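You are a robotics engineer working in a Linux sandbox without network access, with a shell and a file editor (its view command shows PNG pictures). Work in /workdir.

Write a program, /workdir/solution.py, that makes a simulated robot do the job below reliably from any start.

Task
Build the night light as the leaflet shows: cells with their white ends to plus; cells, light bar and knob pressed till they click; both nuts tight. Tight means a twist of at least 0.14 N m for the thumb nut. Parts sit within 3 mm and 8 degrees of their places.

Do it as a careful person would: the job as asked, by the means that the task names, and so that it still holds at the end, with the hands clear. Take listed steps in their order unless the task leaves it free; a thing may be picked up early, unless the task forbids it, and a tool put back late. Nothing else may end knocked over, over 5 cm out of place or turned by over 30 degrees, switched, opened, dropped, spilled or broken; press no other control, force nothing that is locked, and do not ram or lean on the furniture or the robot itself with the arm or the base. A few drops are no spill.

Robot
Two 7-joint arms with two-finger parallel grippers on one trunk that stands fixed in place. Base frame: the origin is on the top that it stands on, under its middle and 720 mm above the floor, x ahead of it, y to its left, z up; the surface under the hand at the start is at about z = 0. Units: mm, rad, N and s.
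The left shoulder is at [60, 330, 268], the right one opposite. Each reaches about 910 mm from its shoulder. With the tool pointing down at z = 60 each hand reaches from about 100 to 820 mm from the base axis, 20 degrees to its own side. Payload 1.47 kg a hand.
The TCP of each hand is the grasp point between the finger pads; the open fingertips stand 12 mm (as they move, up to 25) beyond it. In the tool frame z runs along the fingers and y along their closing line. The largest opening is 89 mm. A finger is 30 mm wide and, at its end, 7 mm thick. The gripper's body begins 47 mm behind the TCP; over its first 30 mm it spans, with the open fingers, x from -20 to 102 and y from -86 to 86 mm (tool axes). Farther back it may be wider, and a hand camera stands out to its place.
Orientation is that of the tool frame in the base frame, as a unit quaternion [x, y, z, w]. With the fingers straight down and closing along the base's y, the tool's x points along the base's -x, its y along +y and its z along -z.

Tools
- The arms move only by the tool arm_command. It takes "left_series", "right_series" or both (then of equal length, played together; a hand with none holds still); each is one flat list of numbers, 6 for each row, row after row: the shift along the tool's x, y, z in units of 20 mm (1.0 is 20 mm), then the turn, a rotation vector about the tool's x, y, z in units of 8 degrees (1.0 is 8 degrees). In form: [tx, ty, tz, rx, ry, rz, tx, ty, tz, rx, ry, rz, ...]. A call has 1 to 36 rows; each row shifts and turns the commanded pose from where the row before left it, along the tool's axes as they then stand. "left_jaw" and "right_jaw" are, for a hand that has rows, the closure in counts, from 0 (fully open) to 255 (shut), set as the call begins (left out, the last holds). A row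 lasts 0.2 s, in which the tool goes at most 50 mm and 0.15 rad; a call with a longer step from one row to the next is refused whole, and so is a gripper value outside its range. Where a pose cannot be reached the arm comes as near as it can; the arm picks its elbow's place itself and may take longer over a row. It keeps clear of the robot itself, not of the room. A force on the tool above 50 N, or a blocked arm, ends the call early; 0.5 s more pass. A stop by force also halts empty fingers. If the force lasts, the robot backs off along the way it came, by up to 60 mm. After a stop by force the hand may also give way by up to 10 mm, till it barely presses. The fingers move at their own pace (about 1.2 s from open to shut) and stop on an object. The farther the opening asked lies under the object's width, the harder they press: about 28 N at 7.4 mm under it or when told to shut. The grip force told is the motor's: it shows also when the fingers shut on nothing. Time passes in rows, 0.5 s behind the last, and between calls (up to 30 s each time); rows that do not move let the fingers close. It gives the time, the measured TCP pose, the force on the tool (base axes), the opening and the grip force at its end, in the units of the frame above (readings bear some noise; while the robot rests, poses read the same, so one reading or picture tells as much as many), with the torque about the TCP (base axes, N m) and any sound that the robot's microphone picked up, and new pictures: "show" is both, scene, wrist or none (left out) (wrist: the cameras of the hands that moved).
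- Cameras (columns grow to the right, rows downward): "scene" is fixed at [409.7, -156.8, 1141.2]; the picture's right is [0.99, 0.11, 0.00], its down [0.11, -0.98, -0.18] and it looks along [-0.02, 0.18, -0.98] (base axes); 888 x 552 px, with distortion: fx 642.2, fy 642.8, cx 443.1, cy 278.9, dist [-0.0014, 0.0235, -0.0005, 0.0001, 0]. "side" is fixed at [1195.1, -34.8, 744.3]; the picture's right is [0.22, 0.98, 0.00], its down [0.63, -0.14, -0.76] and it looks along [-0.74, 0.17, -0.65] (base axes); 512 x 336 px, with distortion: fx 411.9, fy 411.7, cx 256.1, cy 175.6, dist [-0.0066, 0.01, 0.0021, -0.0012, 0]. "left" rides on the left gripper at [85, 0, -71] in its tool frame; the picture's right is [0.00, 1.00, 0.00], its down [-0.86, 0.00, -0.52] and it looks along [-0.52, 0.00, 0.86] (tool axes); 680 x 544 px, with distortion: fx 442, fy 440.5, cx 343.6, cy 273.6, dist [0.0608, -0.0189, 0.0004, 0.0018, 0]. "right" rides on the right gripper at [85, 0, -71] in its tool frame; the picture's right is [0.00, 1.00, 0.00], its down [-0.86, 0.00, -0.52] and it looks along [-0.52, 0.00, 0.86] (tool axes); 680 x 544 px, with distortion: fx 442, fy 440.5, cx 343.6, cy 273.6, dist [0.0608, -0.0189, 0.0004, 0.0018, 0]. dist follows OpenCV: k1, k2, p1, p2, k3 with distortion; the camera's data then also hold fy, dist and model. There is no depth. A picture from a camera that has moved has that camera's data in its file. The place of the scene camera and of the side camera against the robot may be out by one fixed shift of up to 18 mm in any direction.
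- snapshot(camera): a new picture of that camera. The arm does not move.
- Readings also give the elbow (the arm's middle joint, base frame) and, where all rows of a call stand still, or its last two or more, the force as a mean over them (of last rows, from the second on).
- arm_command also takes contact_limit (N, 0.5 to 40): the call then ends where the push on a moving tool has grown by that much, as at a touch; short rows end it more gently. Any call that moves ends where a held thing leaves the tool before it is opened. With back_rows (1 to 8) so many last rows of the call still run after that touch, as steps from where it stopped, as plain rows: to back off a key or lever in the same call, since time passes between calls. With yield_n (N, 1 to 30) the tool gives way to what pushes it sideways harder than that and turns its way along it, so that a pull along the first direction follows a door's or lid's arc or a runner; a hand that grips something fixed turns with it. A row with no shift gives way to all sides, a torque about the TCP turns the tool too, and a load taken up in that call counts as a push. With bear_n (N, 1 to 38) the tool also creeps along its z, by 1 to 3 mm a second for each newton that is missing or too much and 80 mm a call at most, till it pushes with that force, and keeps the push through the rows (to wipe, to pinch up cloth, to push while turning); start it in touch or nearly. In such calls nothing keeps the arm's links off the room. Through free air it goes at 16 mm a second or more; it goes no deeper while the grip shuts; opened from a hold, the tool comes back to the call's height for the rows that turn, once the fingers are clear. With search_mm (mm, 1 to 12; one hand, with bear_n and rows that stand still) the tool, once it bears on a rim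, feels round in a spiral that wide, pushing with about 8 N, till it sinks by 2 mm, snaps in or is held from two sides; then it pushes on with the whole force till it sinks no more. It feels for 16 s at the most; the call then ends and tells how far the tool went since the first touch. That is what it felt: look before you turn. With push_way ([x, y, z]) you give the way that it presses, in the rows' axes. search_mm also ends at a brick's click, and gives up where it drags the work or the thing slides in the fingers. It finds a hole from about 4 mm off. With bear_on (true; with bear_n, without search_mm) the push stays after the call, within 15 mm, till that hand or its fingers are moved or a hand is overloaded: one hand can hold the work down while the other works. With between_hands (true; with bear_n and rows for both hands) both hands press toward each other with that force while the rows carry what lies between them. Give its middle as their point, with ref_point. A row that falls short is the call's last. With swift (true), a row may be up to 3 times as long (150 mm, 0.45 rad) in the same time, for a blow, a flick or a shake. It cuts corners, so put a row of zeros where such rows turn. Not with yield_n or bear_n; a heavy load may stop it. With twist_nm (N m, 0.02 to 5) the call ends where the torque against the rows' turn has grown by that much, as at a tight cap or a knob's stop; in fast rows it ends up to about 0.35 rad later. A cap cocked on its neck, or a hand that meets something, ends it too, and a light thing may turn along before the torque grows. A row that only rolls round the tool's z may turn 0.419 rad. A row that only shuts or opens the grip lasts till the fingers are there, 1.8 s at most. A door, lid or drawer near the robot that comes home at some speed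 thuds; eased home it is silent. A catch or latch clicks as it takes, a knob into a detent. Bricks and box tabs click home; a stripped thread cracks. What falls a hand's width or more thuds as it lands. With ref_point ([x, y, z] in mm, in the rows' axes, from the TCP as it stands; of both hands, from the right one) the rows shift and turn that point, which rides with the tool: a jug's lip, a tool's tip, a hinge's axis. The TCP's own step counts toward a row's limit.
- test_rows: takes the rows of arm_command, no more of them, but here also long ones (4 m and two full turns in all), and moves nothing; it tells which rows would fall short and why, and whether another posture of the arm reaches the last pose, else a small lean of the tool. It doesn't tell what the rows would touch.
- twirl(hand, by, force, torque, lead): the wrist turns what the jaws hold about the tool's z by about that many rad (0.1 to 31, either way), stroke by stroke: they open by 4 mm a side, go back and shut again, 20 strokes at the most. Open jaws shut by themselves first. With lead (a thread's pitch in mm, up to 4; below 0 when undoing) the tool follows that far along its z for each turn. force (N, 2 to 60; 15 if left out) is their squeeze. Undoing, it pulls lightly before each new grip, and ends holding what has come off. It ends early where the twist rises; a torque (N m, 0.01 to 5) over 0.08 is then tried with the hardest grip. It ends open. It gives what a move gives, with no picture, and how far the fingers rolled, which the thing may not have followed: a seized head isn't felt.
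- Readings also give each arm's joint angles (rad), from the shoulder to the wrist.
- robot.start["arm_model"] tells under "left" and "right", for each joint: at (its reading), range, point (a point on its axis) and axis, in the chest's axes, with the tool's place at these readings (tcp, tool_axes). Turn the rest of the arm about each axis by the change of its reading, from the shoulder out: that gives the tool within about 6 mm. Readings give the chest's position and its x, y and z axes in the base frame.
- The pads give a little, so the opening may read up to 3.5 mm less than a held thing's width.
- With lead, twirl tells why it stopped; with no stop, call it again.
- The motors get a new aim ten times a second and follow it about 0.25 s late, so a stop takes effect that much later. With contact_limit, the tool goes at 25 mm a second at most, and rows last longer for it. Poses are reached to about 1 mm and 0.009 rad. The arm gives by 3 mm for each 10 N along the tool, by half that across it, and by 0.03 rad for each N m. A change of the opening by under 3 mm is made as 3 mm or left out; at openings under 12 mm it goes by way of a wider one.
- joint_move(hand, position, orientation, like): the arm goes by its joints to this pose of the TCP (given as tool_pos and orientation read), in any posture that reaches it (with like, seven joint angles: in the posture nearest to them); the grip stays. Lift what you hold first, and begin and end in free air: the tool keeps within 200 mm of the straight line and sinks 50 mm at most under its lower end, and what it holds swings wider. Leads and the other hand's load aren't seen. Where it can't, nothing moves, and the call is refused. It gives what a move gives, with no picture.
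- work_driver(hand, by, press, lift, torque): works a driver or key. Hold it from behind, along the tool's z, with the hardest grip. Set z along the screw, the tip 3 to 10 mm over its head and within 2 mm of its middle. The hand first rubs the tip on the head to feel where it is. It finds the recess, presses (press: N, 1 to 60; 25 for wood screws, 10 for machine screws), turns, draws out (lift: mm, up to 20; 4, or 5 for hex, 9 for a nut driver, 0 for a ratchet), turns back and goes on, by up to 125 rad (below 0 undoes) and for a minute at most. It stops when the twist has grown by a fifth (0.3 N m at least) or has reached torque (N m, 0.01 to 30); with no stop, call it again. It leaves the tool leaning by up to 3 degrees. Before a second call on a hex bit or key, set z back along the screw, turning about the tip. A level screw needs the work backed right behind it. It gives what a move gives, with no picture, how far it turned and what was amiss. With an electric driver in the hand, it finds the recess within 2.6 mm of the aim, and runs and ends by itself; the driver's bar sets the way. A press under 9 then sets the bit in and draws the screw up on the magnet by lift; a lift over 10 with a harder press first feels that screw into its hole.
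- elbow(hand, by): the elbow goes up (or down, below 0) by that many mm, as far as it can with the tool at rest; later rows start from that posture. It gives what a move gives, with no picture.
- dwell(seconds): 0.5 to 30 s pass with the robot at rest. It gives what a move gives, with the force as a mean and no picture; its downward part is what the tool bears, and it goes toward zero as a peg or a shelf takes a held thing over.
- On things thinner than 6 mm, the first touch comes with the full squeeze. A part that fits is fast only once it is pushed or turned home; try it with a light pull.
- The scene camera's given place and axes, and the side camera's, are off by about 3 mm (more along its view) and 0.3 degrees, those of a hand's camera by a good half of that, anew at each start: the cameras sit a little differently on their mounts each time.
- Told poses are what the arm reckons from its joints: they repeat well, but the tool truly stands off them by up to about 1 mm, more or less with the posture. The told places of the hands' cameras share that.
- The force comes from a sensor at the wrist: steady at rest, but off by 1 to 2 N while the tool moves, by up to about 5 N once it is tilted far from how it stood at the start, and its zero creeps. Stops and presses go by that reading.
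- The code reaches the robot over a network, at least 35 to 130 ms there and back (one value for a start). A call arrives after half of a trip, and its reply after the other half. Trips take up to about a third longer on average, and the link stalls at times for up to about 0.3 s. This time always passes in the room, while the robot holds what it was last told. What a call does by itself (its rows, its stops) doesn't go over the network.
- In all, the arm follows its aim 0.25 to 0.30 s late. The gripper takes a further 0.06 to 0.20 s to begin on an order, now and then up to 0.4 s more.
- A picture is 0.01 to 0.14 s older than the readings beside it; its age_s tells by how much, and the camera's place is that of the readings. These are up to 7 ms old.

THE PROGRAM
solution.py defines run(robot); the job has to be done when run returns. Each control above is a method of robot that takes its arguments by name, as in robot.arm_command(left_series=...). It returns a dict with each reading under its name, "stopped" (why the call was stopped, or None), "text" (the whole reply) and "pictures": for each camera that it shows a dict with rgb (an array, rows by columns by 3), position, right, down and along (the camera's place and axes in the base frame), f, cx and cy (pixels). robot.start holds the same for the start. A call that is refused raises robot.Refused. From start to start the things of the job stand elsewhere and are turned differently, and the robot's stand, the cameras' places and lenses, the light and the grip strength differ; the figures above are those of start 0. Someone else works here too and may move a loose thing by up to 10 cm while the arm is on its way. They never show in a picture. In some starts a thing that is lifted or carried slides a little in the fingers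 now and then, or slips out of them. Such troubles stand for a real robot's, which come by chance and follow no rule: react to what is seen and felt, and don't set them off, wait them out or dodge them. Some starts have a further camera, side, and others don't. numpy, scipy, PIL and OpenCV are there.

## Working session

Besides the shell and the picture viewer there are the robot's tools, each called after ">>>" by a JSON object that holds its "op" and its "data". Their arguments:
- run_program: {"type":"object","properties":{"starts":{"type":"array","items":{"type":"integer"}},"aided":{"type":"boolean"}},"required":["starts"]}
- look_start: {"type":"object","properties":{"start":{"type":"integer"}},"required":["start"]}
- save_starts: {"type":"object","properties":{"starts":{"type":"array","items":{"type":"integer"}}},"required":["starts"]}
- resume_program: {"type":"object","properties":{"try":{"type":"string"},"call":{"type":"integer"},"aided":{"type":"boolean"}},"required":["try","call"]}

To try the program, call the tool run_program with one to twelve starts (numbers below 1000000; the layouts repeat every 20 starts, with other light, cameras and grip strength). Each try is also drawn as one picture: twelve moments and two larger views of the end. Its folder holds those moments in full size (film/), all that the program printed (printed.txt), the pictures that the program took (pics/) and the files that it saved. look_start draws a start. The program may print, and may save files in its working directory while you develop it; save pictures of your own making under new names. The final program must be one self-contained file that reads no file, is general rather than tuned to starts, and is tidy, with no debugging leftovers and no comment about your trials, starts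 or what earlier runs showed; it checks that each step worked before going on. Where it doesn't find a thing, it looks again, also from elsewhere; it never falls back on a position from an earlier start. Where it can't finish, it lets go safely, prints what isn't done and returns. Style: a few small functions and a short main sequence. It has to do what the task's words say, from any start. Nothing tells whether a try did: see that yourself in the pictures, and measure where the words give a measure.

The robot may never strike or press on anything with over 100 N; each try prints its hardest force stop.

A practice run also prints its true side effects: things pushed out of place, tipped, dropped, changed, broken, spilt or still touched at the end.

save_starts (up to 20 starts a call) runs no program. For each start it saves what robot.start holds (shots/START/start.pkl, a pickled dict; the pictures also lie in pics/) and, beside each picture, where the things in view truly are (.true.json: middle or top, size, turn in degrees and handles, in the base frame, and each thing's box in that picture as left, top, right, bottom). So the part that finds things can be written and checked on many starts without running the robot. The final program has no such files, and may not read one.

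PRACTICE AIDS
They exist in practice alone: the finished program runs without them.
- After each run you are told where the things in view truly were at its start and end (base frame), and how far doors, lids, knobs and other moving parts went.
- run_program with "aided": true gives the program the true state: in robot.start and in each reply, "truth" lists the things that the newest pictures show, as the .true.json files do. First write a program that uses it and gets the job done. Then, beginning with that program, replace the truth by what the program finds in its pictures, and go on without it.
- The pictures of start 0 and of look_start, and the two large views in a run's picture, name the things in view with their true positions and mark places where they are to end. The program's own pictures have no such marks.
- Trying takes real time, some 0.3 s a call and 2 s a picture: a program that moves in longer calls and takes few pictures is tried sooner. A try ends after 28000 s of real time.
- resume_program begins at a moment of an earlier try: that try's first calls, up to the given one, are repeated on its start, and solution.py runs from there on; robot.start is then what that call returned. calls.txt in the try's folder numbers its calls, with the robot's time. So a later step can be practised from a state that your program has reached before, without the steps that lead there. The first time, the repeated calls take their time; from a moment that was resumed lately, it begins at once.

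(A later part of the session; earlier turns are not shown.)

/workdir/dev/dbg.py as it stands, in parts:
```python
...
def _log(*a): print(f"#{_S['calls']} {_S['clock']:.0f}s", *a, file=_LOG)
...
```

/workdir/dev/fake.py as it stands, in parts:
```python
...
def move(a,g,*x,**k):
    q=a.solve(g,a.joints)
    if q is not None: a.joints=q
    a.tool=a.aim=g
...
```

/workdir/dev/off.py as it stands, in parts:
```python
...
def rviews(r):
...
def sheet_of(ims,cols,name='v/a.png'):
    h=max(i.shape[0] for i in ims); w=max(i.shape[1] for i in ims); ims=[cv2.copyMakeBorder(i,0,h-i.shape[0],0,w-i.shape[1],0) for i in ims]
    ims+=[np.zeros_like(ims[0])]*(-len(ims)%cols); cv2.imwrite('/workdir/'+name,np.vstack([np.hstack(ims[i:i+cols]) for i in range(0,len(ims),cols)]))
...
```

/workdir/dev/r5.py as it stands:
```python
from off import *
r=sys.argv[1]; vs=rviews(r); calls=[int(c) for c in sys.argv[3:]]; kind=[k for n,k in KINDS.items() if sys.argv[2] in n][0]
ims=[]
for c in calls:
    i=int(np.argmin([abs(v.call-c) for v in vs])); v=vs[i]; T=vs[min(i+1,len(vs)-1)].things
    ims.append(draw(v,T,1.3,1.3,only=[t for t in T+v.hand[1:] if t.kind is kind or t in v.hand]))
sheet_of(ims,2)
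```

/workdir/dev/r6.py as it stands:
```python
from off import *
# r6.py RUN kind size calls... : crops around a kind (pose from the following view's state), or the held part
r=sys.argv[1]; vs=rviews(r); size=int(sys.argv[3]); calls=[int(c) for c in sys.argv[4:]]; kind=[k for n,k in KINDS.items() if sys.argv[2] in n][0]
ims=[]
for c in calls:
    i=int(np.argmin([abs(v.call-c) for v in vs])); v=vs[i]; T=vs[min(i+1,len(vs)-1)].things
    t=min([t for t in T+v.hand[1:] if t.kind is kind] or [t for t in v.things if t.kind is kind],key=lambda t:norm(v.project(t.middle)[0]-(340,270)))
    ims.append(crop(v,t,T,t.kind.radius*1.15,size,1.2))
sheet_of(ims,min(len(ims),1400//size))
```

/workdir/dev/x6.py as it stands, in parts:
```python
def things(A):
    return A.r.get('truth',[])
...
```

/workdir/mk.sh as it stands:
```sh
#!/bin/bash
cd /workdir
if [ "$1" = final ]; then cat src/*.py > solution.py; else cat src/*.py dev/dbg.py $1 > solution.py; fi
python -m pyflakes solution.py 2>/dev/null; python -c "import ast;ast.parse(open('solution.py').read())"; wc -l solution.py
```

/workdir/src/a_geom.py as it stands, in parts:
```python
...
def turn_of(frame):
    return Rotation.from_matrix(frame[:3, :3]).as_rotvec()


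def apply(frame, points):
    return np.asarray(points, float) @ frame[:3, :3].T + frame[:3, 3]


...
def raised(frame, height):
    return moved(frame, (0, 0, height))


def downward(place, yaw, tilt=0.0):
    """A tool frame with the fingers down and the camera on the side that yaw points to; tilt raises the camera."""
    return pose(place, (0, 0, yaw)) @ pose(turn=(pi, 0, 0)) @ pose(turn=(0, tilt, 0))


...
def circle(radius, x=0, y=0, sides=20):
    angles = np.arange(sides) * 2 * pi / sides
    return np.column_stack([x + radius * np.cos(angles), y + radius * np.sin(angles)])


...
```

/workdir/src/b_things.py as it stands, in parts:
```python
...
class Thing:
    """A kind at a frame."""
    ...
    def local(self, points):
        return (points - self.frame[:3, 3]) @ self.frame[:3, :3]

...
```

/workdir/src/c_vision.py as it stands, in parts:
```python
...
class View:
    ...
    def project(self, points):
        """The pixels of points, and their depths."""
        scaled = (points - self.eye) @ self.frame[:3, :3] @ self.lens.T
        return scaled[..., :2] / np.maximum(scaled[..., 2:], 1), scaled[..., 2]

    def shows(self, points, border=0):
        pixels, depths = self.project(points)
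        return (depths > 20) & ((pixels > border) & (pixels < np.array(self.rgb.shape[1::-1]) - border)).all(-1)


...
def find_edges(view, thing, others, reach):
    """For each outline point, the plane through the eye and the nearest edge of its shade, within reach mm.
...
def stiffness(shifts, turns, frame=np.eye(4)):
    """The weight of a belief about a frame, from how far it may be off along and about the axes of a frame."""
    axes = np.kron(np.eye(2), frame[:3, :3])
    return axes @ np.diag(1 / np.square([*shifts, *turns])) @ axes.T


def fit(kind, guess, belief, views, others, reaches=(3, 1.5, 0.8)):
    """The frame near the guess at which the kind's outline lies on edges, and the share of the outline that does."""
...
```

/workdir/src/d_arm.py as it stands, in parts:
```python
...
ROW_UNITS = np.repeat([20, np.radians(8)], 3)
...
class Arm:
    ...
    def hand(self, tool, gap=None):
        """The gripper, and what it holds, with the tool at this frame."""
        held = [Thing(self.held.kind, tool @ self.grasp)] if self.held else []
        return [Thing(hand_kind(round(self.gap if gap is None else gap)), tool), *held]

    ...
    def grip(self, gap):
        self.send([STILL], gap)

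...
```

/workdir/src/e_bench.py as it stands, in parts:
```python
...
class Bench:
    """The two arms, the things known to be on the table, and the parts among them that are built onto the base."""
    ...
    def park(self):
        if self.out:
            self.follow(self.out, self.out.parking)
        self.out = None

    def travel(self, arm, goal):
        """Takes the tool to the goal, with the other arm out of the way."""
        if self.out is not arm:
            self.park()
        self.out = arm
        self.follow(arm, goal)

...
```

View /workdir/v/a.png

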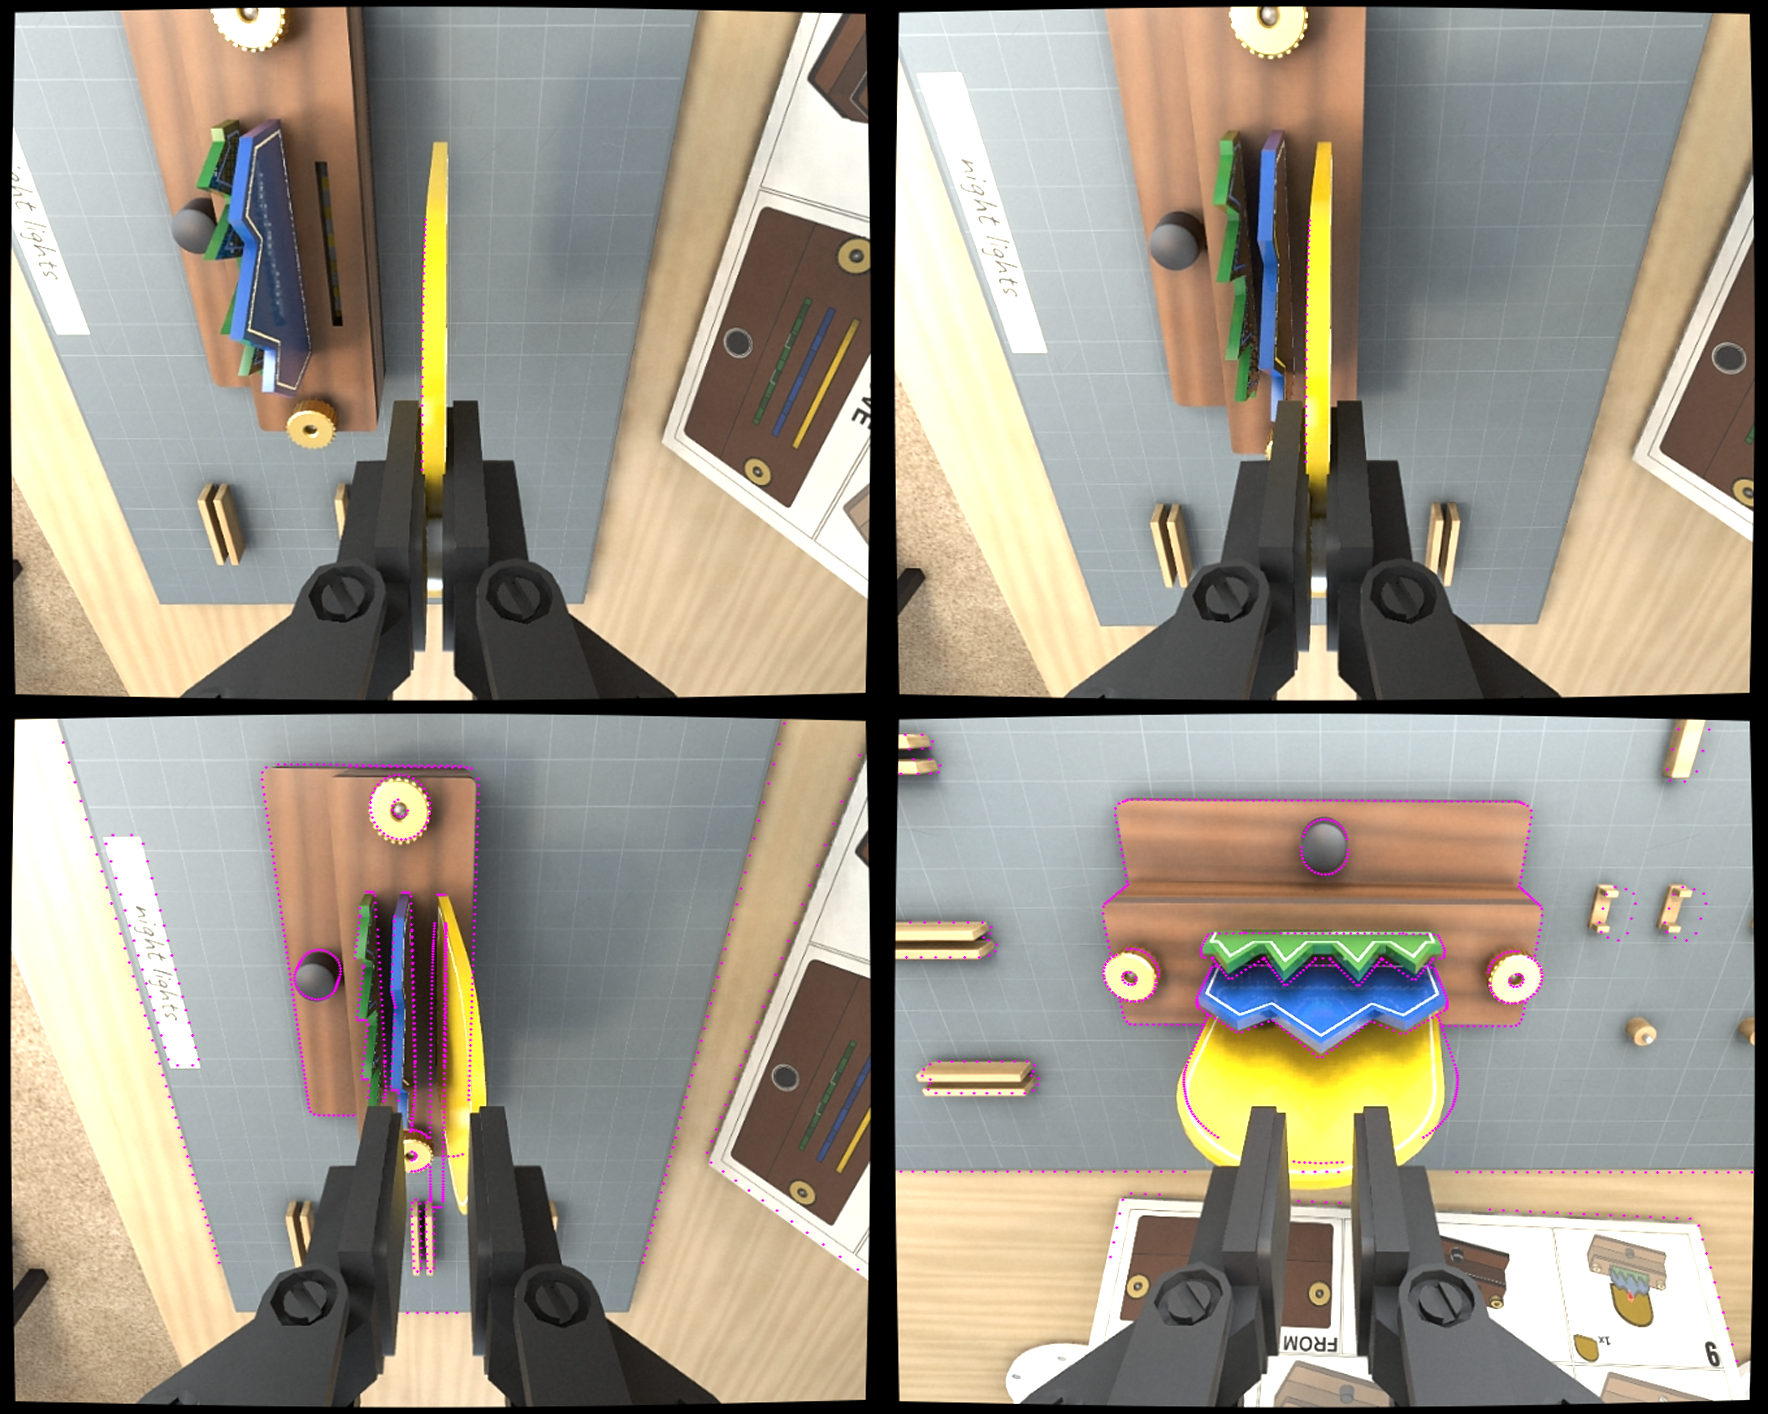

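```bash
cd /workdir && sed -i 's/t.kind is kind/t.kind.name==kind.name/g' dev/r5.py dev/r6.py && cat > dev/r7.py <<'E'
from off import *
# r7.py RUN kind calls: residual overlay (green = strong edge found, red = none; line = 8x residual)
r=sys.argv[1]; vs=rviews(r); calls=[int(c) for c in sys.argv[3:]]; ims=[]
for c in calls:
    i=int(np.argmin([abs(v.call-c) for v in vs])); v=vs[i]; T=vs[min(i+1,len(vs)-1)].things
    t=min([t for t in T+v.hand[1:] if sys.argv[2] in t.kind.name],key=lambda t:norm(v.project(t.middle)[0]-(340,270)))
    oth=[o for o in T+v.hand if o is not t]; sc=1.3
    im=cv2.convertScaleAbs(cv2.resize(cv2.undistort(v.rgb[:,:,::-1],v.lens,v.distortion),None,fx=sc,fy=sc,interpolation=cv2.INTER_CUBIC),alpha=1.2)
    E=find_edges(v,t,oth,2); P=apply(t.frame,E[:,:3]); m=(P*E[:,3:6]).sum(1)+E[:,6]
    for p,q,s in zip(v.project(P)[0],v.project(P-6*m[:,None]*E[:,3:6])[0],E[:,7]):
        a,b=[tuple(int(x) for x in ((w+.5)*sc-.5)*8) for w in (p,q)]
        cv2.circle(im,a,8,(0,255,0) if s>.4 else (0,0,255),-1,cv2.LINE_AA,3)
        if s>.4: cv2.line(im,a,b,(255,0,255),1,cv2.LINE_AA,3)
    ims.append(im)
sheet_of(ims,2)
E
python dev/r7.py 015_start59 base 629 631
```

```text
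(no output)
```

View /workdir/v/a.png

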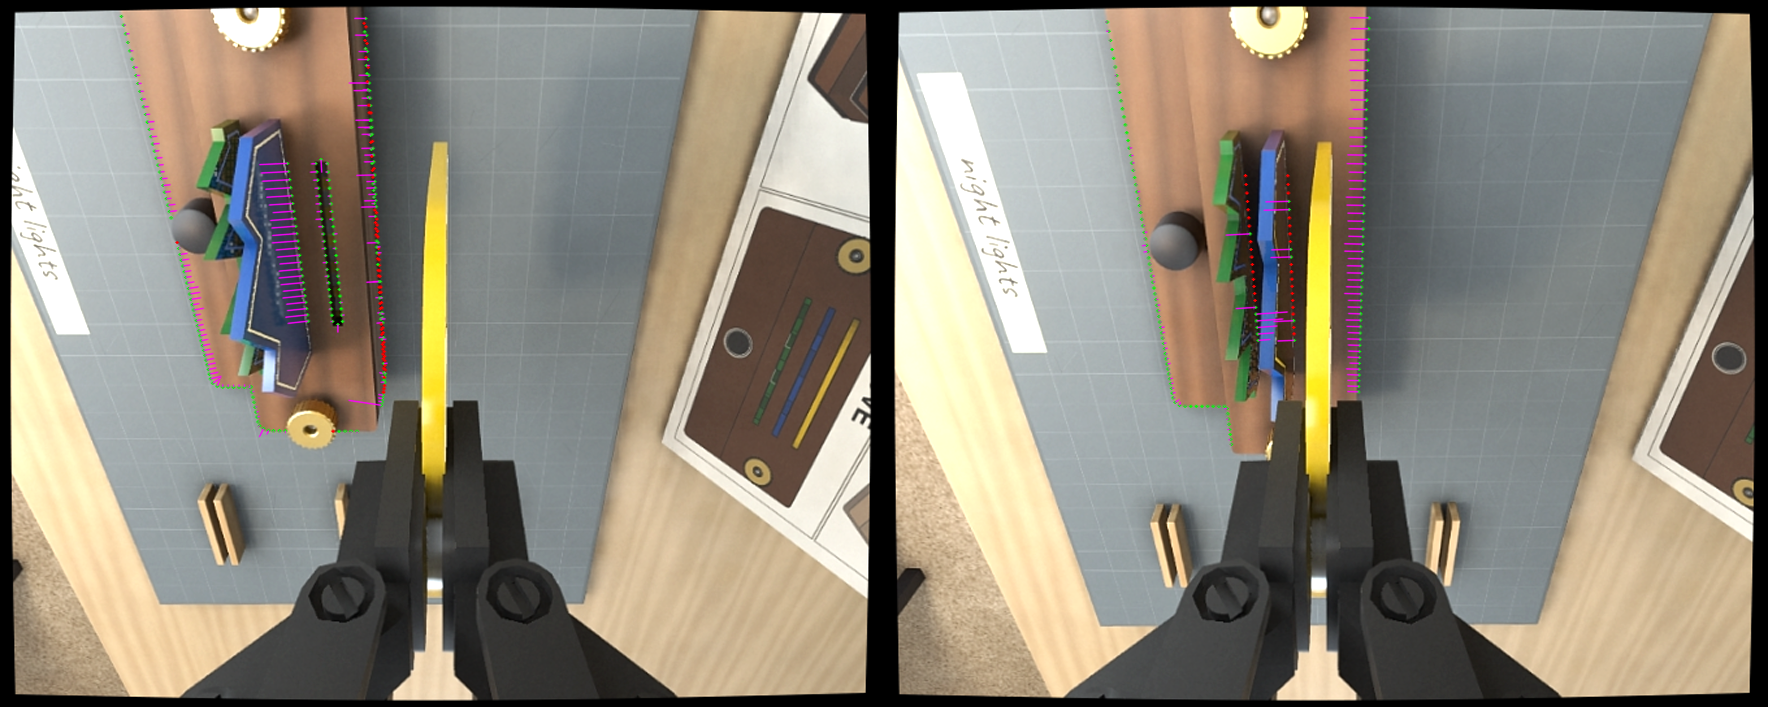

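```bash
cd /workdir && cat > dev/b1.py <<'E'
from off import *
from collections import defaultdict
G=defaultdict(list); name=sys.argv[1]; S=[]
for r in sys.argv[2:]:
    vs=rviews(r)
    for i,v in enumerate(vs[:-1]):
        T=vs[i+1].things; c=[t for t in T if t.kind is globals()[name]]
        if not c or i<5: continue
        t=c[0]
        if norm(v.eye-t.middle)>330 or not v.shows(t.middle,100): continue
        oth=[o for o in T+v.hand if o is not t]
        F,s=fit(t.kind,t.frame,stiffness((5,5,.5),(1e-4,1e-4,.1)),[v],[o for o in T if o is not t],(2,1.5,.8))
        if s<.45: continue
        S.append(s); t=Thing(t.kind,F)
        E=find_edges(v,t,oth,1.5); m=(apply(F,E[:,:3])*E[:,3:6]).sum(1)+E[:,6]
        eye=t.local(v.eye)
        for p,mm,st in zip(E[:,:3],m,E[:,7]):
            d=eye-p
            if abs(p[0])>94.9: key=('end',round(p[2]),); a=np.degrees(np.arctan2(d[0]*np.sign(p[0]),d[2]))
            elif abs(p[0])<90 and abs(p[1]-round(p[1]*20)/20)<1e-6 : key=(round(p[1],2),round(p[2])); a=np.degrees(np.arctan2(d[1]*(1 if p[1]>18 or (p[1]>0 and name=='COVER') else -1),d[2]))
            else: continue
            G[key+(int(a//20*20),)].append((mm,st))
print(len(S),np.mean(S))
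for k in sorted(G,key=str):
    a=np.array(G[k])
    if len(a)>400: print(k,len(a),'strong %.2f'%(a[:,1]>.4).mean(),'median %.2f'%np.median(a[a[:,1]>.4,0]),'iqr %.2f'%np.subtract(*np.percentile(a[a[:,1]>.4,0],[75,25])))
E
python dev/b1.py COVERED_BASE 015_start59 015_start61 015_start62 015_start66 015_start45 015_start75
```

```text
257 0.6759069531299976
('end', 0, 0) 2924 strong 0.83 median 0.10 iqr 0.38
('end', 10, -20) 651 strong 1.00 median 0.02 iqr 0.34
('end', 10, -40) 1371 strong 0.99 median 0.09 iqr 0.46
('end', 10, -60) 550 strong 1.00 median 0.56 iqr 0.82
('end', 10, 0) 831 strong 0.95 median -0.31 iqr 0.50
('end', 48, -20) 598 strong 0.98 median 0.08 iqr 0.31
('end', 48, -40) 884 strong 0.98 median 0.20 iqr 0.45
('end', 48, -60) 567 strong 0.91 median 0.16 iqr 0.46
(np.float64(-47.0), 0, 0) 5166 strong 0.97 median 0.07 iqr 0.33
(np.float64(-47.0), 0, 20) 1370 strong 0.92 median -0.02 iqr 0.21
(np.float64(-47.0), 10, -20) 4322 strong 1.00 median 0.06 iqr 0.23
(np.float64(-47.0), 10, -40) 2582 strong 0.97 median 0.09 iqr 0.43
(np.float64(0.85), 48, -20) 408 strong 0.98 median 0.03 iqr 0.12
(np.float64(0.85), 48, 0) 845 strong 0.98 median 0.01 iqr 0.81
(np.float64(0.85), 48, 20) 1423 strong 0.90 median -0.04 iqr 0.54
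(np.float64(15.85), 48, -20) 566 strong 0.98 median -0.00 iqr 0.15
(np.float64(15.85), 48, 0) 915 strong 0.79 median -0.05 iqr 1.03
(np.float64(15.85), 48, 20) 1118 strong 0.98 median -0.08 iqr 0.15
(np.float64(20.15), 48, -20) 834 strong 0.80 median -0.00 iqr 0.18
(np.float64(20.15), 48, -40) 1088 strong 0.96 median 0.03 iqr 0.17
(np.float64(20.15), 48, 0) 980 strong 0.74 median -0.01 iqr 0.71
(np.float64(30.85), 48, -20) 1071 strong 0.87 median -0.11 iqr 0.17
(np.float64(30.85), 48, -40) 1311 strong 0.87 median -0.10 iqr 0.16
(np.float64(30.85), 48, 0) 899 strong 0.94 median -0.05 iqr 0.17
(np.float64(35.15), 48, -20) 1086 strong 0.87 median -0.01 iqr 0.21
(np.float64(35.15), 48, -40) 1442 strong 0.92 median 0.04 iqr 0.18
(np.float64(35.15), 48, 0) 808 strong 0.96 median -0.04 iqr 0.20
(np.float64(47.0), 0, 0) 2196 strong 0.53 median 0.39 iqr 0.42
(np.float64(47.5), 10, 0) 1216 strong 0.83 median 0.09 iqr 0.42
(np.float64(47.5), 46, -20) 2710 strong 0.96 median 0.08 iqr 0.22
(np.float64(47.5), 46, -40) 3289 strong 0.93 median -0.23 iqr 0.66
(np.float64(47.5), 46, -60) 1333 strong 0.84 median -0.91 iqr 0.32
(np.float64(5.15), 48, -20) 959 strong 0.52 median -0.11 iqr 0.21
(np.float64(5.15), 48, -40) 433 strong 0.77 median -0.01 iqr 0.18
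(np.float64(5.15), 48, 0) 573 strong 0.87 median 0.01 iqr 0.35
(np.float64(5.15), 48, 20) 952 strong 1.00 median 0.01 iqr 0.13
```

```bash
cd /workdir && python dev/b1.py COVER 015_start59 015_start61 015_start62 015_start66 015_start45 015_start75 015_start74 | grep -v "(\(12\|17\|2\.\|-12\|-17\|-2\.\)" | sed 's/np.float64//' | grep "29\|26\|end"
```

```text
64 0.7907515343056262
('end', 0, 0) 415 strong 0.82 median 0.02 iqr 0.15
((-29.5), 0, 0) 1034 strong 1.00 median 0.37 iqr 0.35
((-29.5), 0, 20) 1217 strong 1.00 median 0.24 iqr 0.30
((29.5), 36, -40) 1359 strong 0.73 median -0.40 iqr 0.37
((29.5), 36, -60) 445 strong 0.67 median -0.95 iqr 0.23
```

```bash
cd /workdir && for r in 45 74; do awk '/DONE thumb/{n++} n>=2' runs/015_start$r/log.txt | grep -v "   go \|push\|>>\|reach\|board\|seat?" | cut -c1-170 | head -22; echo; done
```

```text
#445 877s === DONE thumb nut
#451 885s   refit knob n2 0.74 [663.0 -212.7 10.8] yaw -7.8 lean 89.0 | d [0.0 0.3 -0.2] yaw -98 tilt 90
#455 891s   refit knob n4 0.73 [663.2 -212.7 10.8] yaw 171.1 lean 90.6 | d [0.2 0.3 -0.2] yaw -98 tilt 90
#455 891s plan knob direct inf 
#455 891s plan knob detour 8.9 right gap 34 grip [-21.5 0.0 15.4] z [1.00 0.00 0.03] tool z [0.02 -0.00 -1.00]
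#463 904s    touch False r [671.0 -213.4 31.9] gap 35.3 F [0.1 0.0 -0.2] Mz 0.02
#466 909s picked knob last look 0.74 [663.2 -212.7 10.8] yaw 171.0 lean 90.7 in tool [-8.3 0.0 21.1] gap 21.6 F [0.0 0.1 -0.3]
#475 923s    touch True r [393.0 5.5 42.8] gap 21.6 F [-0.1 0.1 0.6] Mz 0.07
#477 926s released
#482 935s   refit knob n2 0.41 [396.5 5.7 25.1] yaw -12.2 lean 51.2 | d [4.5 -0.3 7.1] yaw -49 tilt 0
#482 935s search knob 0.00 [490.0 40.0 18.1] yaw -0.0 lean 0.0 | d [98.0 34.0 0.1] yaw -49 tilt 0
#496 957s search knob 0.77 [478.0 -86.1 18.6] yaw 0.4 lean 4.7 | d [86.0 -92.1 0.6] yaw -49 tilt 0
#501 967s   refit base n2 0.87 [517.1 -0.6 39.3] yaw 89.1 lean 0.0 | d [-0.9 0.4 0.3] yaw 89 tilt 0
#501 967s   refit knob n2 0.63 [477.3 -85.6 18.9] yaw -0.2 lean 4.4 | d [85.3 -91.6 0.9] yaw -49 tilt 0
#501 967s plan knob direct inf 
#501 967s plan knob detour inf  (6 cpu)
#501 967s !!! TROUBLE no grip was found for the knob
#505 980s   refit knob n2 0.75 [479.9 -85.3 18.5] yaw 113.1 lean 3.8 | d [87.9 -91.3 0.5] yaw -49 tilt 0
#505 980s   refit base n2 0.77 [517.2 -0.1 39.5] yaw 89.0 lean 0.0 | d [-0.8 0.9 0.5] yaw 89 tilt 0
#509 990s   refit base n2 0.72 [517.3 -0.4 39.1] yaw 89.2 lean 0.0 | d [-0.7 0.6 0.1] yaw 89 tilt 0
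#509 990s   refit knob n2 0.66 [478.8 -86.8 19.4] yaw 126.4 lean 13.0 | d [86.8 -92.8 1.4] yaw -49 tilt 0
#509 990s plan knob direct inf 

#546 1027s === DONE thumb nut (5 cpu)
#551 1035s   refit knob n2 0.73 [102.9 -63.3 10.7] yaw -44.0 lean 90.1 | d [1.9 -0.3 -0.3] yaw -136 tilt 90
#558 1049s   refit knob n4 0.55 [102.2 -63.3 10.6] yaw 132.5 lean 93.7 | d [1.2 -0.3 -0.4] yaw -136 tilt 90
#558 1049s plan knob direct inf 
#558 1049s plan knob detour 4.1 left gap 34 grip [-22.7 0.0 8.3] z [0.93 -0.00 -0.36] tool z [-0.28 0.31 -0.91]
#567 1063s    touch False l [104.3 -65.0 33.2] gap 34.8 F [0.2 -0.4 -0.1] Mz -0.03
#570 1068s picked knob last look 0.75 [103.1 -63.5 10.6] yaw 132.6 lean 93.7 in tool [7.8 0.0 21.4] gap 21.6 F [0.3 -0.1 -0.2]
#576 1079s    touch True l [321.3 55.7 37.9] gap 21.6 F [-0.3 0.1 0.4] Mz 0.02
#578 1082s released
#583 1090s   refit knob n2 0.77 [322.0 34.7 19.9] yaw -84.0 lean 3.0 | d [0.0 -0.3 1.9] yaw 179 tilt 180
#583 1090s plan knob direct 0.4 left gap 34 grip [4.0 0.0 30.3] z [0.00 -0.00 -1.00] tool z [-0.00 0.05 -1.00]
#588 1100s    touch False l [324.6 30.2 43.0] gap 34.8 F [0.1 0.3 0.0] Mz 0.0
#591 1105s picked knob last look 0.80 [321.8 34.5 19.9] yaw 94.8 lean 3.0 in tool [-4.0 -0.0 23.2] gap 21.6 F [0.0 0.1 -0.4]
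#595 1109s   held 0.61 in tool [-4.2 0.1 24.1] turn [0.0 0.0 0.0] [426.9 -61.5 71.6] yaw -45.3 lean 0.1 | d [-0.1 0.5 0.6] yaw -171 tilt 177
#595 1109s   refit base n1 0.56 [438.2 -8.4 39.3] yaw 44.5 lean 0.0 | d [0.2 0.6 0.3] yaw 44 tilt 0
#597 1111s   held 0.25 in tool [-5.7 0.1 23.0] turn [0.0 0.1 0.0] [458.5 -29.0 57.5] yaw -45.3 lean 0.0 | d [-0.5 2.0 2.5] yaw -171 tilt 177
#597 1111s   refit base n2 0.57 [438.0 -8.4 39.1] yaw 44.5 lean 0.0 | d [0.0 0.6 0.1] yaw 44 tilt 0
#599 1114s    touch True l [463.9 -34.4 65.7] gap 21.6 F [0.0 0.0 0.4] Mz 0.01
#601 1116s    touch True l [463.2 -33.7 65.7] gap 21.6 F [0.2 -0.1 0.7] Mz 0.01
#603 1118s    touch True l [462.4 -32.8 65.8] gap 21.6 F [0.2 -0.1 0.9] Mz 0.0
#607 1123s   held 0.20 in tool [-6.3 0.1 22.1] turn [0.0 0.1 0.0] [458.5 -29.6 57.5] yaw -45.3 lean 0.1 | d [-1.5 2.4 2.5] yaw -171 tilt 177
#607 1123s   refit base n2 0.59 [438.0 -8.4 39.0] yaw 44.4 lean 0.0 | d [-0.0 0.6 0.0] yaw 44 tilt 0
```

```bash
cd /workdir && cat > dev/r8.py <<'E'
from off import *
# r8.py kind size gain RUN:call,call ... : plain crops round the TRUE place of a kind
name,size,gain=sys.argv[1],int(sys.argv[2]),float(sys.argv[3]); ims=[]
for a in sys.argv[4:]:
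    r,calls=a.split(':'); vs=rviews(r); last=None
    for c in map(int,calls.split(',')):
        v=vs[int(np.argmin([abs(v.call-c) for v in vs]))]
        tr=[t for t in v.d['truth'] if name in t['name']]
        if not tr: continue
        t=min(tr,key=lambda t:norm(v.project(np.array(t['centre'],float))[0]-(340,270))); p,d=v.project(np.array(t['centre'],float))
        R=max(t['size'])*.9*v.focus/d; sc=size/(2*R); im=cv2.undistort(v.rgb[:,:,::-1],v.lens,v.distortion)
        im=cv2.convertScaleAbs(cv2.warpAffine(im,np.array([[sc,0,-(p[0]-R)*sc],[0,sc,-(p[1]-R)*sc]]),(size,size),flags=cv2.INTER_CUBIC),alpha=gain)
        cv2.putText(im,f"{r[-2:]}#{v.call} t{t['tilt']}",(2,12),0,.45,(0,0,255)); ims.append(im)
sheet_of(ims,min(len(ims),1400//size))
E
python dev/r8.py knob 200 2.0 015_start74:549,551,555,558,581,583,586,595,597 015_start45:449,451,453,455,480,482 015_start75:600,604,606,608,610,614; ls runs/015_start74/pics | sed -n 150,160p | tr '\n' ' '
```

```text
211_left.png 215_left.json 215_left.png 224_left.json 224_left.png 226_left.json 226_left.png 233_left.json 233_left.png 235_left.json 235_left.png 
```

View /workdir/v/a.png

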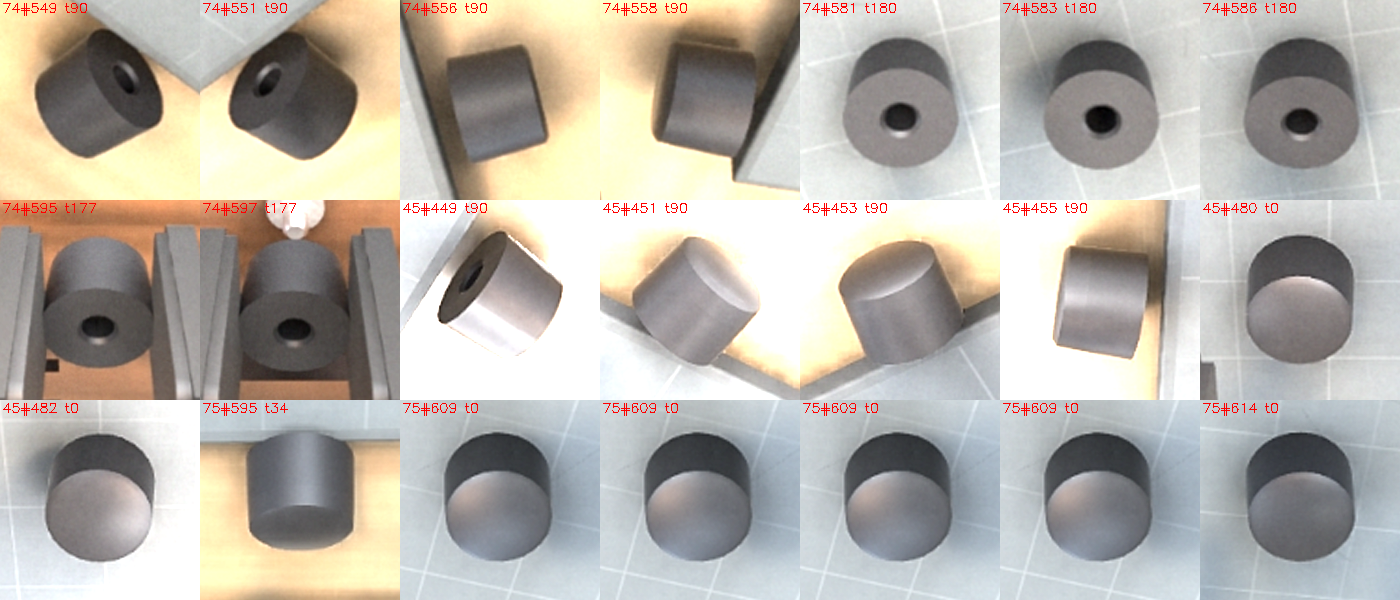

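```bash
cd /workdir && awk '/DONE cell/{n++} n>=1' runs/015_start44/log.txt | grep -v "push\|board\|seat?\|refit base\|refit light" | cut -c1-200 | sed -n 2,28p; echo; for r in 74 75; do grep -B58 "nut does not go in" runs/015_start$r/log.txt | grep -v "   go \|push\|>>\|board\|seat?" | cut -c1-150 | head -12; echo; done
```

```text
#65 121s    go l [193 -280 80] q [1.2 0.6 0.1 1.6 0.3 0.8 1.6] links 45
#69 128s    go l [260 470 420] q [0.6 -1.0 -0.5 2.0 -0.5 2.0 0.7] links 45
#71 131s    go r [209 -365 127] q [-0.5 -0.9 0.0 3.0 0.2 1.3 0.5] links 45
#72 132s   refit cell n2 0.82 [167.4 -295.3 6.9] yaw 137.0 lean 5.7 | d [0.4 -0.3 -0.1] yaw 137 tilt 164
#72 132s plan cell direct 11.2 left gap 21 grip [-12.0 -0.0 28.7] z [0.00 0.00 -1.00] tool z [-0.10 -0.11 -0.99]
#72 132s plan cell detour 6.9 left gap 27 grip [-18.0 -0.0 28.7] z [0.00 0.00 -1.00] tool z [-0.10 -0.11 -0.99]
#75 138s    go r [260 -470 420] q [0.6 -1.0 -0.5 2.0 -0.4 2.0 0.7] links 45
#79 147s    go l [183 -296 73] q [1.0 0.7 0.4 1.6 -0.2 0.8 0.7] links 45
#81 149s    reach err [0.0 -0.0 3.3] l [180.0 -299.0 47.6] gap 20.8 F [0.0 0.0 0.0] Mz 0.0
#82 152s    touch False l [180.1 -298.8 46.3] gap 20.8 F [0.0 0.2 -0.1] Mz 0.0
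#84 154s !!! TROUBLE the cell was not caught
#86 158s    go l [440 -61 189] q [0.8 0.3 0.0 1.8 -0.0 1.1 -0.8] links 45
#88 161s    go l [391 -12 189] q [0.7 0.1 0.1 2.1 -0.0 1.0 -2.3] links 45
#91 168s    go l [193 -281 81] q [1.2 0.6 0.0 1.6 0.4 0.9 1.6] links 45
#95 175s    go l [260 470 420] q [0.6 -1.0 -0.5 2.0 -0.5 2.0 0.7] links 45
#97 178s    go r [238 -417 181] q [-0.6 -0.7 0.0 2.8 0.1 1.4 0.4] links 45
#98 179s   refit cell n2 0.76 [167.6 -295.3 7.2] yaw 137.2 lean 0.4 | d [0.6 -0.3 0.2] yaw 137 tilt 164
#98 179s plan cell direct 11.6 left gap 21 grip [-12.0 -0.0 28.7] z [0.00 0.00 -1.00] tool z [-0.10 -0.11 -0.99]
#98 179s plan cell detour 6.8 left gap 27 grip [-26.0 0.0 28.7] z [0.00 0.00 -1.00] tool z [-0.10 -0.11 -0.99]
#101 185s    go r [260 -470 420] q [0.6 -1.0 -0.5 2.0 -0.4 2.0 0.7] links 45
#105 192s    go l [183 -296 73] q [1.0 0.7 0.4 1.6 -0.2 0.8 0.7] links 45
#107 194s    reach err [0.1 0.2 2.2] l [180.1 -298.9 46.8] gap 20.8 F [0.0 0.0 0.0] Mz 0.0
#108 196s    touch False l [180.3 -299.0 46.8] gap 20.8 F [-0.1 0.1 0.0] Mz 0.01
#110 199s !!! TROUBLE the cell was not caught
#112 202s    go l [482 -36 190] q [0.7 0.3 0.0 1.7 -0.0 1.1 0.2] links 45
#114 206s    go l [415 -54 190] q [0.7 0.2 0.1 1.9 -0.0 1.0 -1.3] links 45
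#116 212s    go l [204 -274 147] q [1.3 0.6 0.0 1.5 0.0 1.1 1.9] links 45

#377 686s    touch True l [481.5 59.9 97.8] gap 21.9 F [-0.6 0.5 1.2] Mz 0.0
#379 689s    touch True l [480.5 60.6 97.7] gap 21.9 F [-0.3 0.4 1.1] Mz 0.0
#383 693s   held 0.50 in tool [1.5 -0.4 21.6] turn [-0.0 -1.4 -0.0] [484.5 58.8 90.3] yaw -31.1 lean 0.4 | d [1.5 -0.2 1.3] yaw 93 tilt 1
#383 693s   refit base n2 0.63 [436.2 -12.3 38.8] yaw 44.1 lean 0.0 | d [-1.8 -0.3 -0.2] yaw 44 tilt 0
#384 695s    reach err [-0.1 -0.2 0.5] l [481.7 58.4 102.9] gap 21.9 F [0.0 0.0 0.0] Mz 0.01
#385 696s    touch True l [482.0 58.4 97.6] gap 21.9 F [0.2 -0.4 0.6] Mz 0.0
#387 699s    touch True l [481.8 58.5 97.6] gap 21.9 F [-0.1 0.0 1.2] Mz 0.0
#389 701s    touch True l [480.5 59.5 97.8] gap 21.9 F [-0.2 0.0 1.5] Mz 0.0
#393 706s   held 0.48 in tool [1.6 -0.4 21.4] turn [-0.0 -1.4 -0.0] [484.0 59.0 90.1] yaw -31.1 lean 0.1 | d [2.0 -0.0 1.1] yaw 93 tilt 1
#393 706s   refit base n2 0.62 [436.6 -12.6 39.0] yaw 44.1 lean 0.0 | d [-1.4 -0.6 0.0] yaw 44 tilt 0
#394 707s    reach err [-0.3 -0.0 0.2] l [482.8 60.1 102.6] gap 21.9 F [0.0 0.0 0.0] Mz 0.0
#395 708s    touch True l [483.3 60.0 97.6] gap 21.9 F [0.0 -0.1 0.7] Mz 0.01

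#403 741s    touch True l [482.2 57.8 97.0] gap 21.2 F [0.3 -0.3 0.9] Mz -0.03
#405 743s    touch True l [481.5 58.3 97.0] gap 21.2 F [-0.8 0.1 1.3] Mz -0.02
#409 748s   held 0.56 in tool [0.3 -0.2 21.7] turn [-0.0 -1.2 0.0] [484.2 57.1 89.6] yaw -30.3 lean 0.1 | d [2.2 0.1 0.6] yaw 81 tilt 1
#409 748s   refit base n2 0.58 [436.8 -14.5 38.4] yaw 44.6 lean 0.0 | d [-1.2 -1.5 -0.6] yaw 44 tilt 0
#411 750s    reach err [-0.0 0.3 -0.0] l [482.7 56.8 102.0] gap 21.2 F [0.0 0.0 0.0] Mz -0.03
#412 752s    touch True l [482.9 55.9 96.9] gap 21.2 F [-0.2 -0.2 0.7] Mz -0.02
#414 754s    touch True l [482.5 56.2 96.9] gap 21.2 F [-0.3 -0.2 0.5] Mz -0.03
#416 757s    touch True l [481.2 56.3 97.1] gap 21.2 F [-0.4 -0.3 0.7] Mz -0.03
#420 762s   held 0.56 in tool [0.4 -0.2 21.6] turn [-0.0 -1.3 0.0] [484.3 57.1 89.1] yaw -30.3 lean 0.1 | d [1.3 0.1 0.1] yaw 81 tilt 1
#420 762s   refit base n2 0.57 [436.6 -14.6 38.4] yaw 44.6 lean 0.0 | d [-1.4 -1.6 -0.6] yaw 44 tilt 0
#421 763s    reach err [0.0 0.2 0.3] l [483.5 58.2 102.3] gap 21.2 F [0.0 0.0 0.0] Mz -0.03
#422 764s    touch True l [483.8 58.0 97.0] gap 21.2 F [-0.1 -0.2 0.8] Mz -0.02
```

```bash
cd /workdir && grep -E "^#(79|8[0-4]|10[6-9]) " runs/015_start44/log.txt | cut -c1-260; awk '/DONE cell/{n++} n>=1' runs/015_start44/log.txt | grep "plan\|TROUBLE\|touch" | cut -c1-150 | sed -n 9,30p;  python dev/r8.py nut 280 1.0 015_start74:365,367,370,372,383 015_start75:391,393,396,398,409; grep -E "^#(36[0-9]|37[0-5]) " runs/015_start74/log.txt | grep "nut\|held\|base" | cut -c1-170
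```

```text
#79 147s    go l [183 -296 73] q [1.0 0.7 0.4 1.6 -0.2 0.8 0.7] links 45
#81 149s    reach err [0.0 -0.0 3.3] l [180.0 -299.0 47.6] gap 20.8 F [0.0 0.0 0.0] Mz 0.0
#82 152s    touch False l [180.1 -298.8 46.3] gap 20.8 F [0.0 0.2 -0.1] Mz 0.0
#84 154s !!! TROUBLE the cell was not caught
#107 194s    reach err [0.1 0.2 2.2] l [180.1 -298.9 46.8] gap 20.8 F [0.0 0.0 0.0] Mz 0.0
#108 196s    touch False l [180.3 -299.0 46.8] gap 20.8 F [-0.1 0.1 0.0] Mz 0.01
#122 220s plan cell direct 13.8 left gap 21 grip [-12.0 -0.0 28.7] z [0.00 0.00 -1.00] tool z [-0.10 -0.11 -0.99]
#122 220s plan cell detour 8.8 left gap 21 grip [-26.0 0.0 28.7] z [0.00 0.00 -1.00] tool z [-0.10 -0.11 -0.99]
#135 241s    touch False l [180.2 -299.0 47.6] gap 20.8 F [0.0 0.2 0.0] Mz 0.01
#137 243s !!! TROUBLE the cell was not caught
#146 258s plan cell direct inf 
#146 258s plan cell detour 12.7 left gap 27 grip [-2.7 -0.0 33.8] z [0.39 0.00 -0.92] tool z [-0.38 0.16 -0.91]
#151 267s    touch False l [173.9 -294.6 38.5] gap 26.9 F [0.1 -0.1 0.0] Mz 0.05
#153 270s !!! TROUBLE the cell was not caught
#166 288s plan cell direct 10.9 left gap 21 grip [-12.0 -0.0 28.7] z [0.00 0.00 -1.00] tool z [-0.10 -0.12 -0.99]
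#166 288s plan cell detour 6.5 left gap 27 grip [-18.0 -0.0 28.7] z [0.00 0.00 -1.00] tool z [-0.10 -0.12 -0.99]
#174 304s    touch False l [179.8 -299.0 47.0] gap 20.8 F [0.0 0.0 -0.2] Mz 0.01
#176 306s !!! TROUBLE the cell was not caught
#189 326s plan cell direct 12.5 left gap 21 grip [-12.0 -0.0 28.7] z [0.00 0.00 -1.00] tool z [-0.10 -0.10 -0.99]
#189 326s plan cell detour 6.5 left gap 27 grip [-18.0 -0.0 28.7] z [0.00 0.00 -1.00] tool z [-0.10 -0.10 -0.99]
#189 326s plan cell detour 6.4 left gap 27 grip [-18.0 -0.0 28.7] z [0.00 0.00 -1.00] tool z [-0.10 -0.10 -0.99]
#190 329s !!! TROUBLE no clear way was found
#190 329s !!! TROUBLE the cell could not be put in its place
#363 669s   held 0.42 in tool [0.7 -0.2 22.4] turn [-0.0 -0.9 -0.0] [484.1 58.8 90.6] yaw -31.1 lean 0.3 | d [1.1 -0.2 0.6] yaw 93 tilt 1
#363 669s   refit base n2 0.63 [436.2 -12.3 38.8] yaw 44.1 lean 0.0 | d [-1.8 -0.3 -0.2] yaw 44 tilt 0
#373 681s   held 0.50 in tool [1.2 -0.3 22.0] turn [-0.0 -1.2 -0.0] [484.6 58.4 90.2] yaw -31.0 lean 0.5 | d [1.6 0.4 1.2] yaw 93 tilt 1
#373 681s   refit base n2 0.64 [436.3 -12.3 38.8] yaw 44.1 lean 0.0 | d [-1.7 -0.3 -0.2] yaw 44 tilt 0
```

View /workdir/v/a.png

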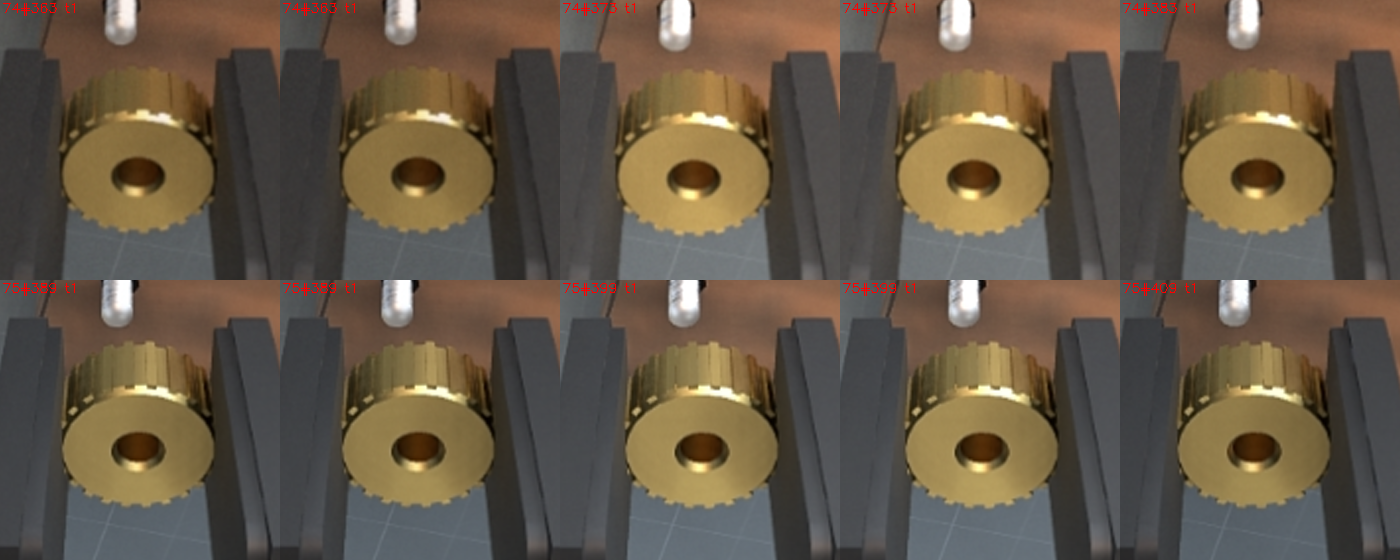

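```bash
cd /workdir && cat > dev/x_probe.py <<'E'
def _run(robot):
    b = Bench(robot); b.things.pop()
    for a in b.arms: a.move(raised(a.tool, 380 - a.tool[2, 3]), 30)
    b.out = b.arms[0]; b.park(); a = b.arms[1]
    a.grip(22); b.travel(a, downward((260, -250, 150), 2.4))
    out = []
    def rows(*frames):
        cur, R = a.aim, []
        for F in frames:
            c = inv(cur) @ F; R += list(np.r_[c[:3, 3], turn_of(c)] / ROW_UNITS); cur = F
        return [float(x) for x in R]
    for yaw in (2.39, 2.39 - pi / 2, 2.39 + pi / 2, 2.39 - pi / 4, 2.39 + pi / 4):
        for z in (29, 70, 120):
            far, near = downward((280, -274, z), yaw), downward((120, -315, z), yaw)
            r = robot.test_rows(left_series=rows(raised(far, 150 - z), far, near))
            _log('T', round(yaw, 2), z, r['text'][:400].replace('\n', ' '))
            out.append((yaw, z, r['text']))
    _pk.dump(out, open('probe.pkl', 'wb'))
E
./mk.sh dev/x_probe.py
```

```text
1348 solution.py
```

>>> {"op": "run_program", "data": {"starts": [44], "aided": true}}

```text
start 44: the program ran to its end; ended at 15 s after 22 calls; force stops 0; side effects: none; picture: runs/016_start44/film.png
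truly, at the start (base frame, mm): slotted cover middle [347.0, 105.0, 29.0], turned -138.0 degrees; forest panel middle [626.0, 88.0, 38.0], turned 45.0 degrees; mountain panel middle [566.0, 148.0, 52.0], turned 45.0 degrees; sun panel middle [505.0, 210.0, 68.0], turned 45.0 degrees; battery cell middle [167.0, -295.0, 7.0], turned 137.0 degrees; battery cell middle [167.0, -179.0, 14.0], turned -131.0 degrees; light bar middle [373.0, -149.0, 18.0], turned -57.0 degrees; thumb nut middle [209.0, -131.0, 29.0], turned 45.0 degrees; thumb nut middle [255.0, -85.0, 29.0], turned 45.0 degrees; dimmer knob middle [246.0, 17.0, 18.0], turned 43.0 degrees; night light leaflet middle [271.0, 297.0, 133.0], turned 46.0 degrees; night light kit board middle [417.0, 7.0, 14.0], turned 45.0 degrees; night light base middle [438.0, -14.0, 39.0], turned 45.0 degrees
truly, at the end (base frame, mm): slotted cover middle [347.0, 105.0, 29.0], turned -138.0 degrees; forest panel middle [626.0, 88.0, 38.0], turned 45.0 degrees; mountain panel middle [566.0, 148.0, 52.0], turned 45.0 degrees; sun panel middle [505.0, 210.0, 68.0], turned 45.0 degrees; battery cell middle [167.0, -295.0, 7.0], turned 137.0 degrees; battery cell middle [167.0, -179.0, 14.0], turned -131.0 degrees; light bar middle [373.0, -149.0, 18.0], turned -57.0 degrees; thumb nut middle [209.0, -131.0, 29.0], turned 45.0 degrees; thumb nut middle [255.0, -85.0, 29.0], turned 45.0 degrees; dimmer knob middle [246.0, 17.0, 18.0], turned 43.0 degrees; night light base middle [438.0, -14.0, 39.0], turned 45.0 degrees; night light kit board middle [417.0, 7.0, 14.0], turned 45.0 degrees
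```

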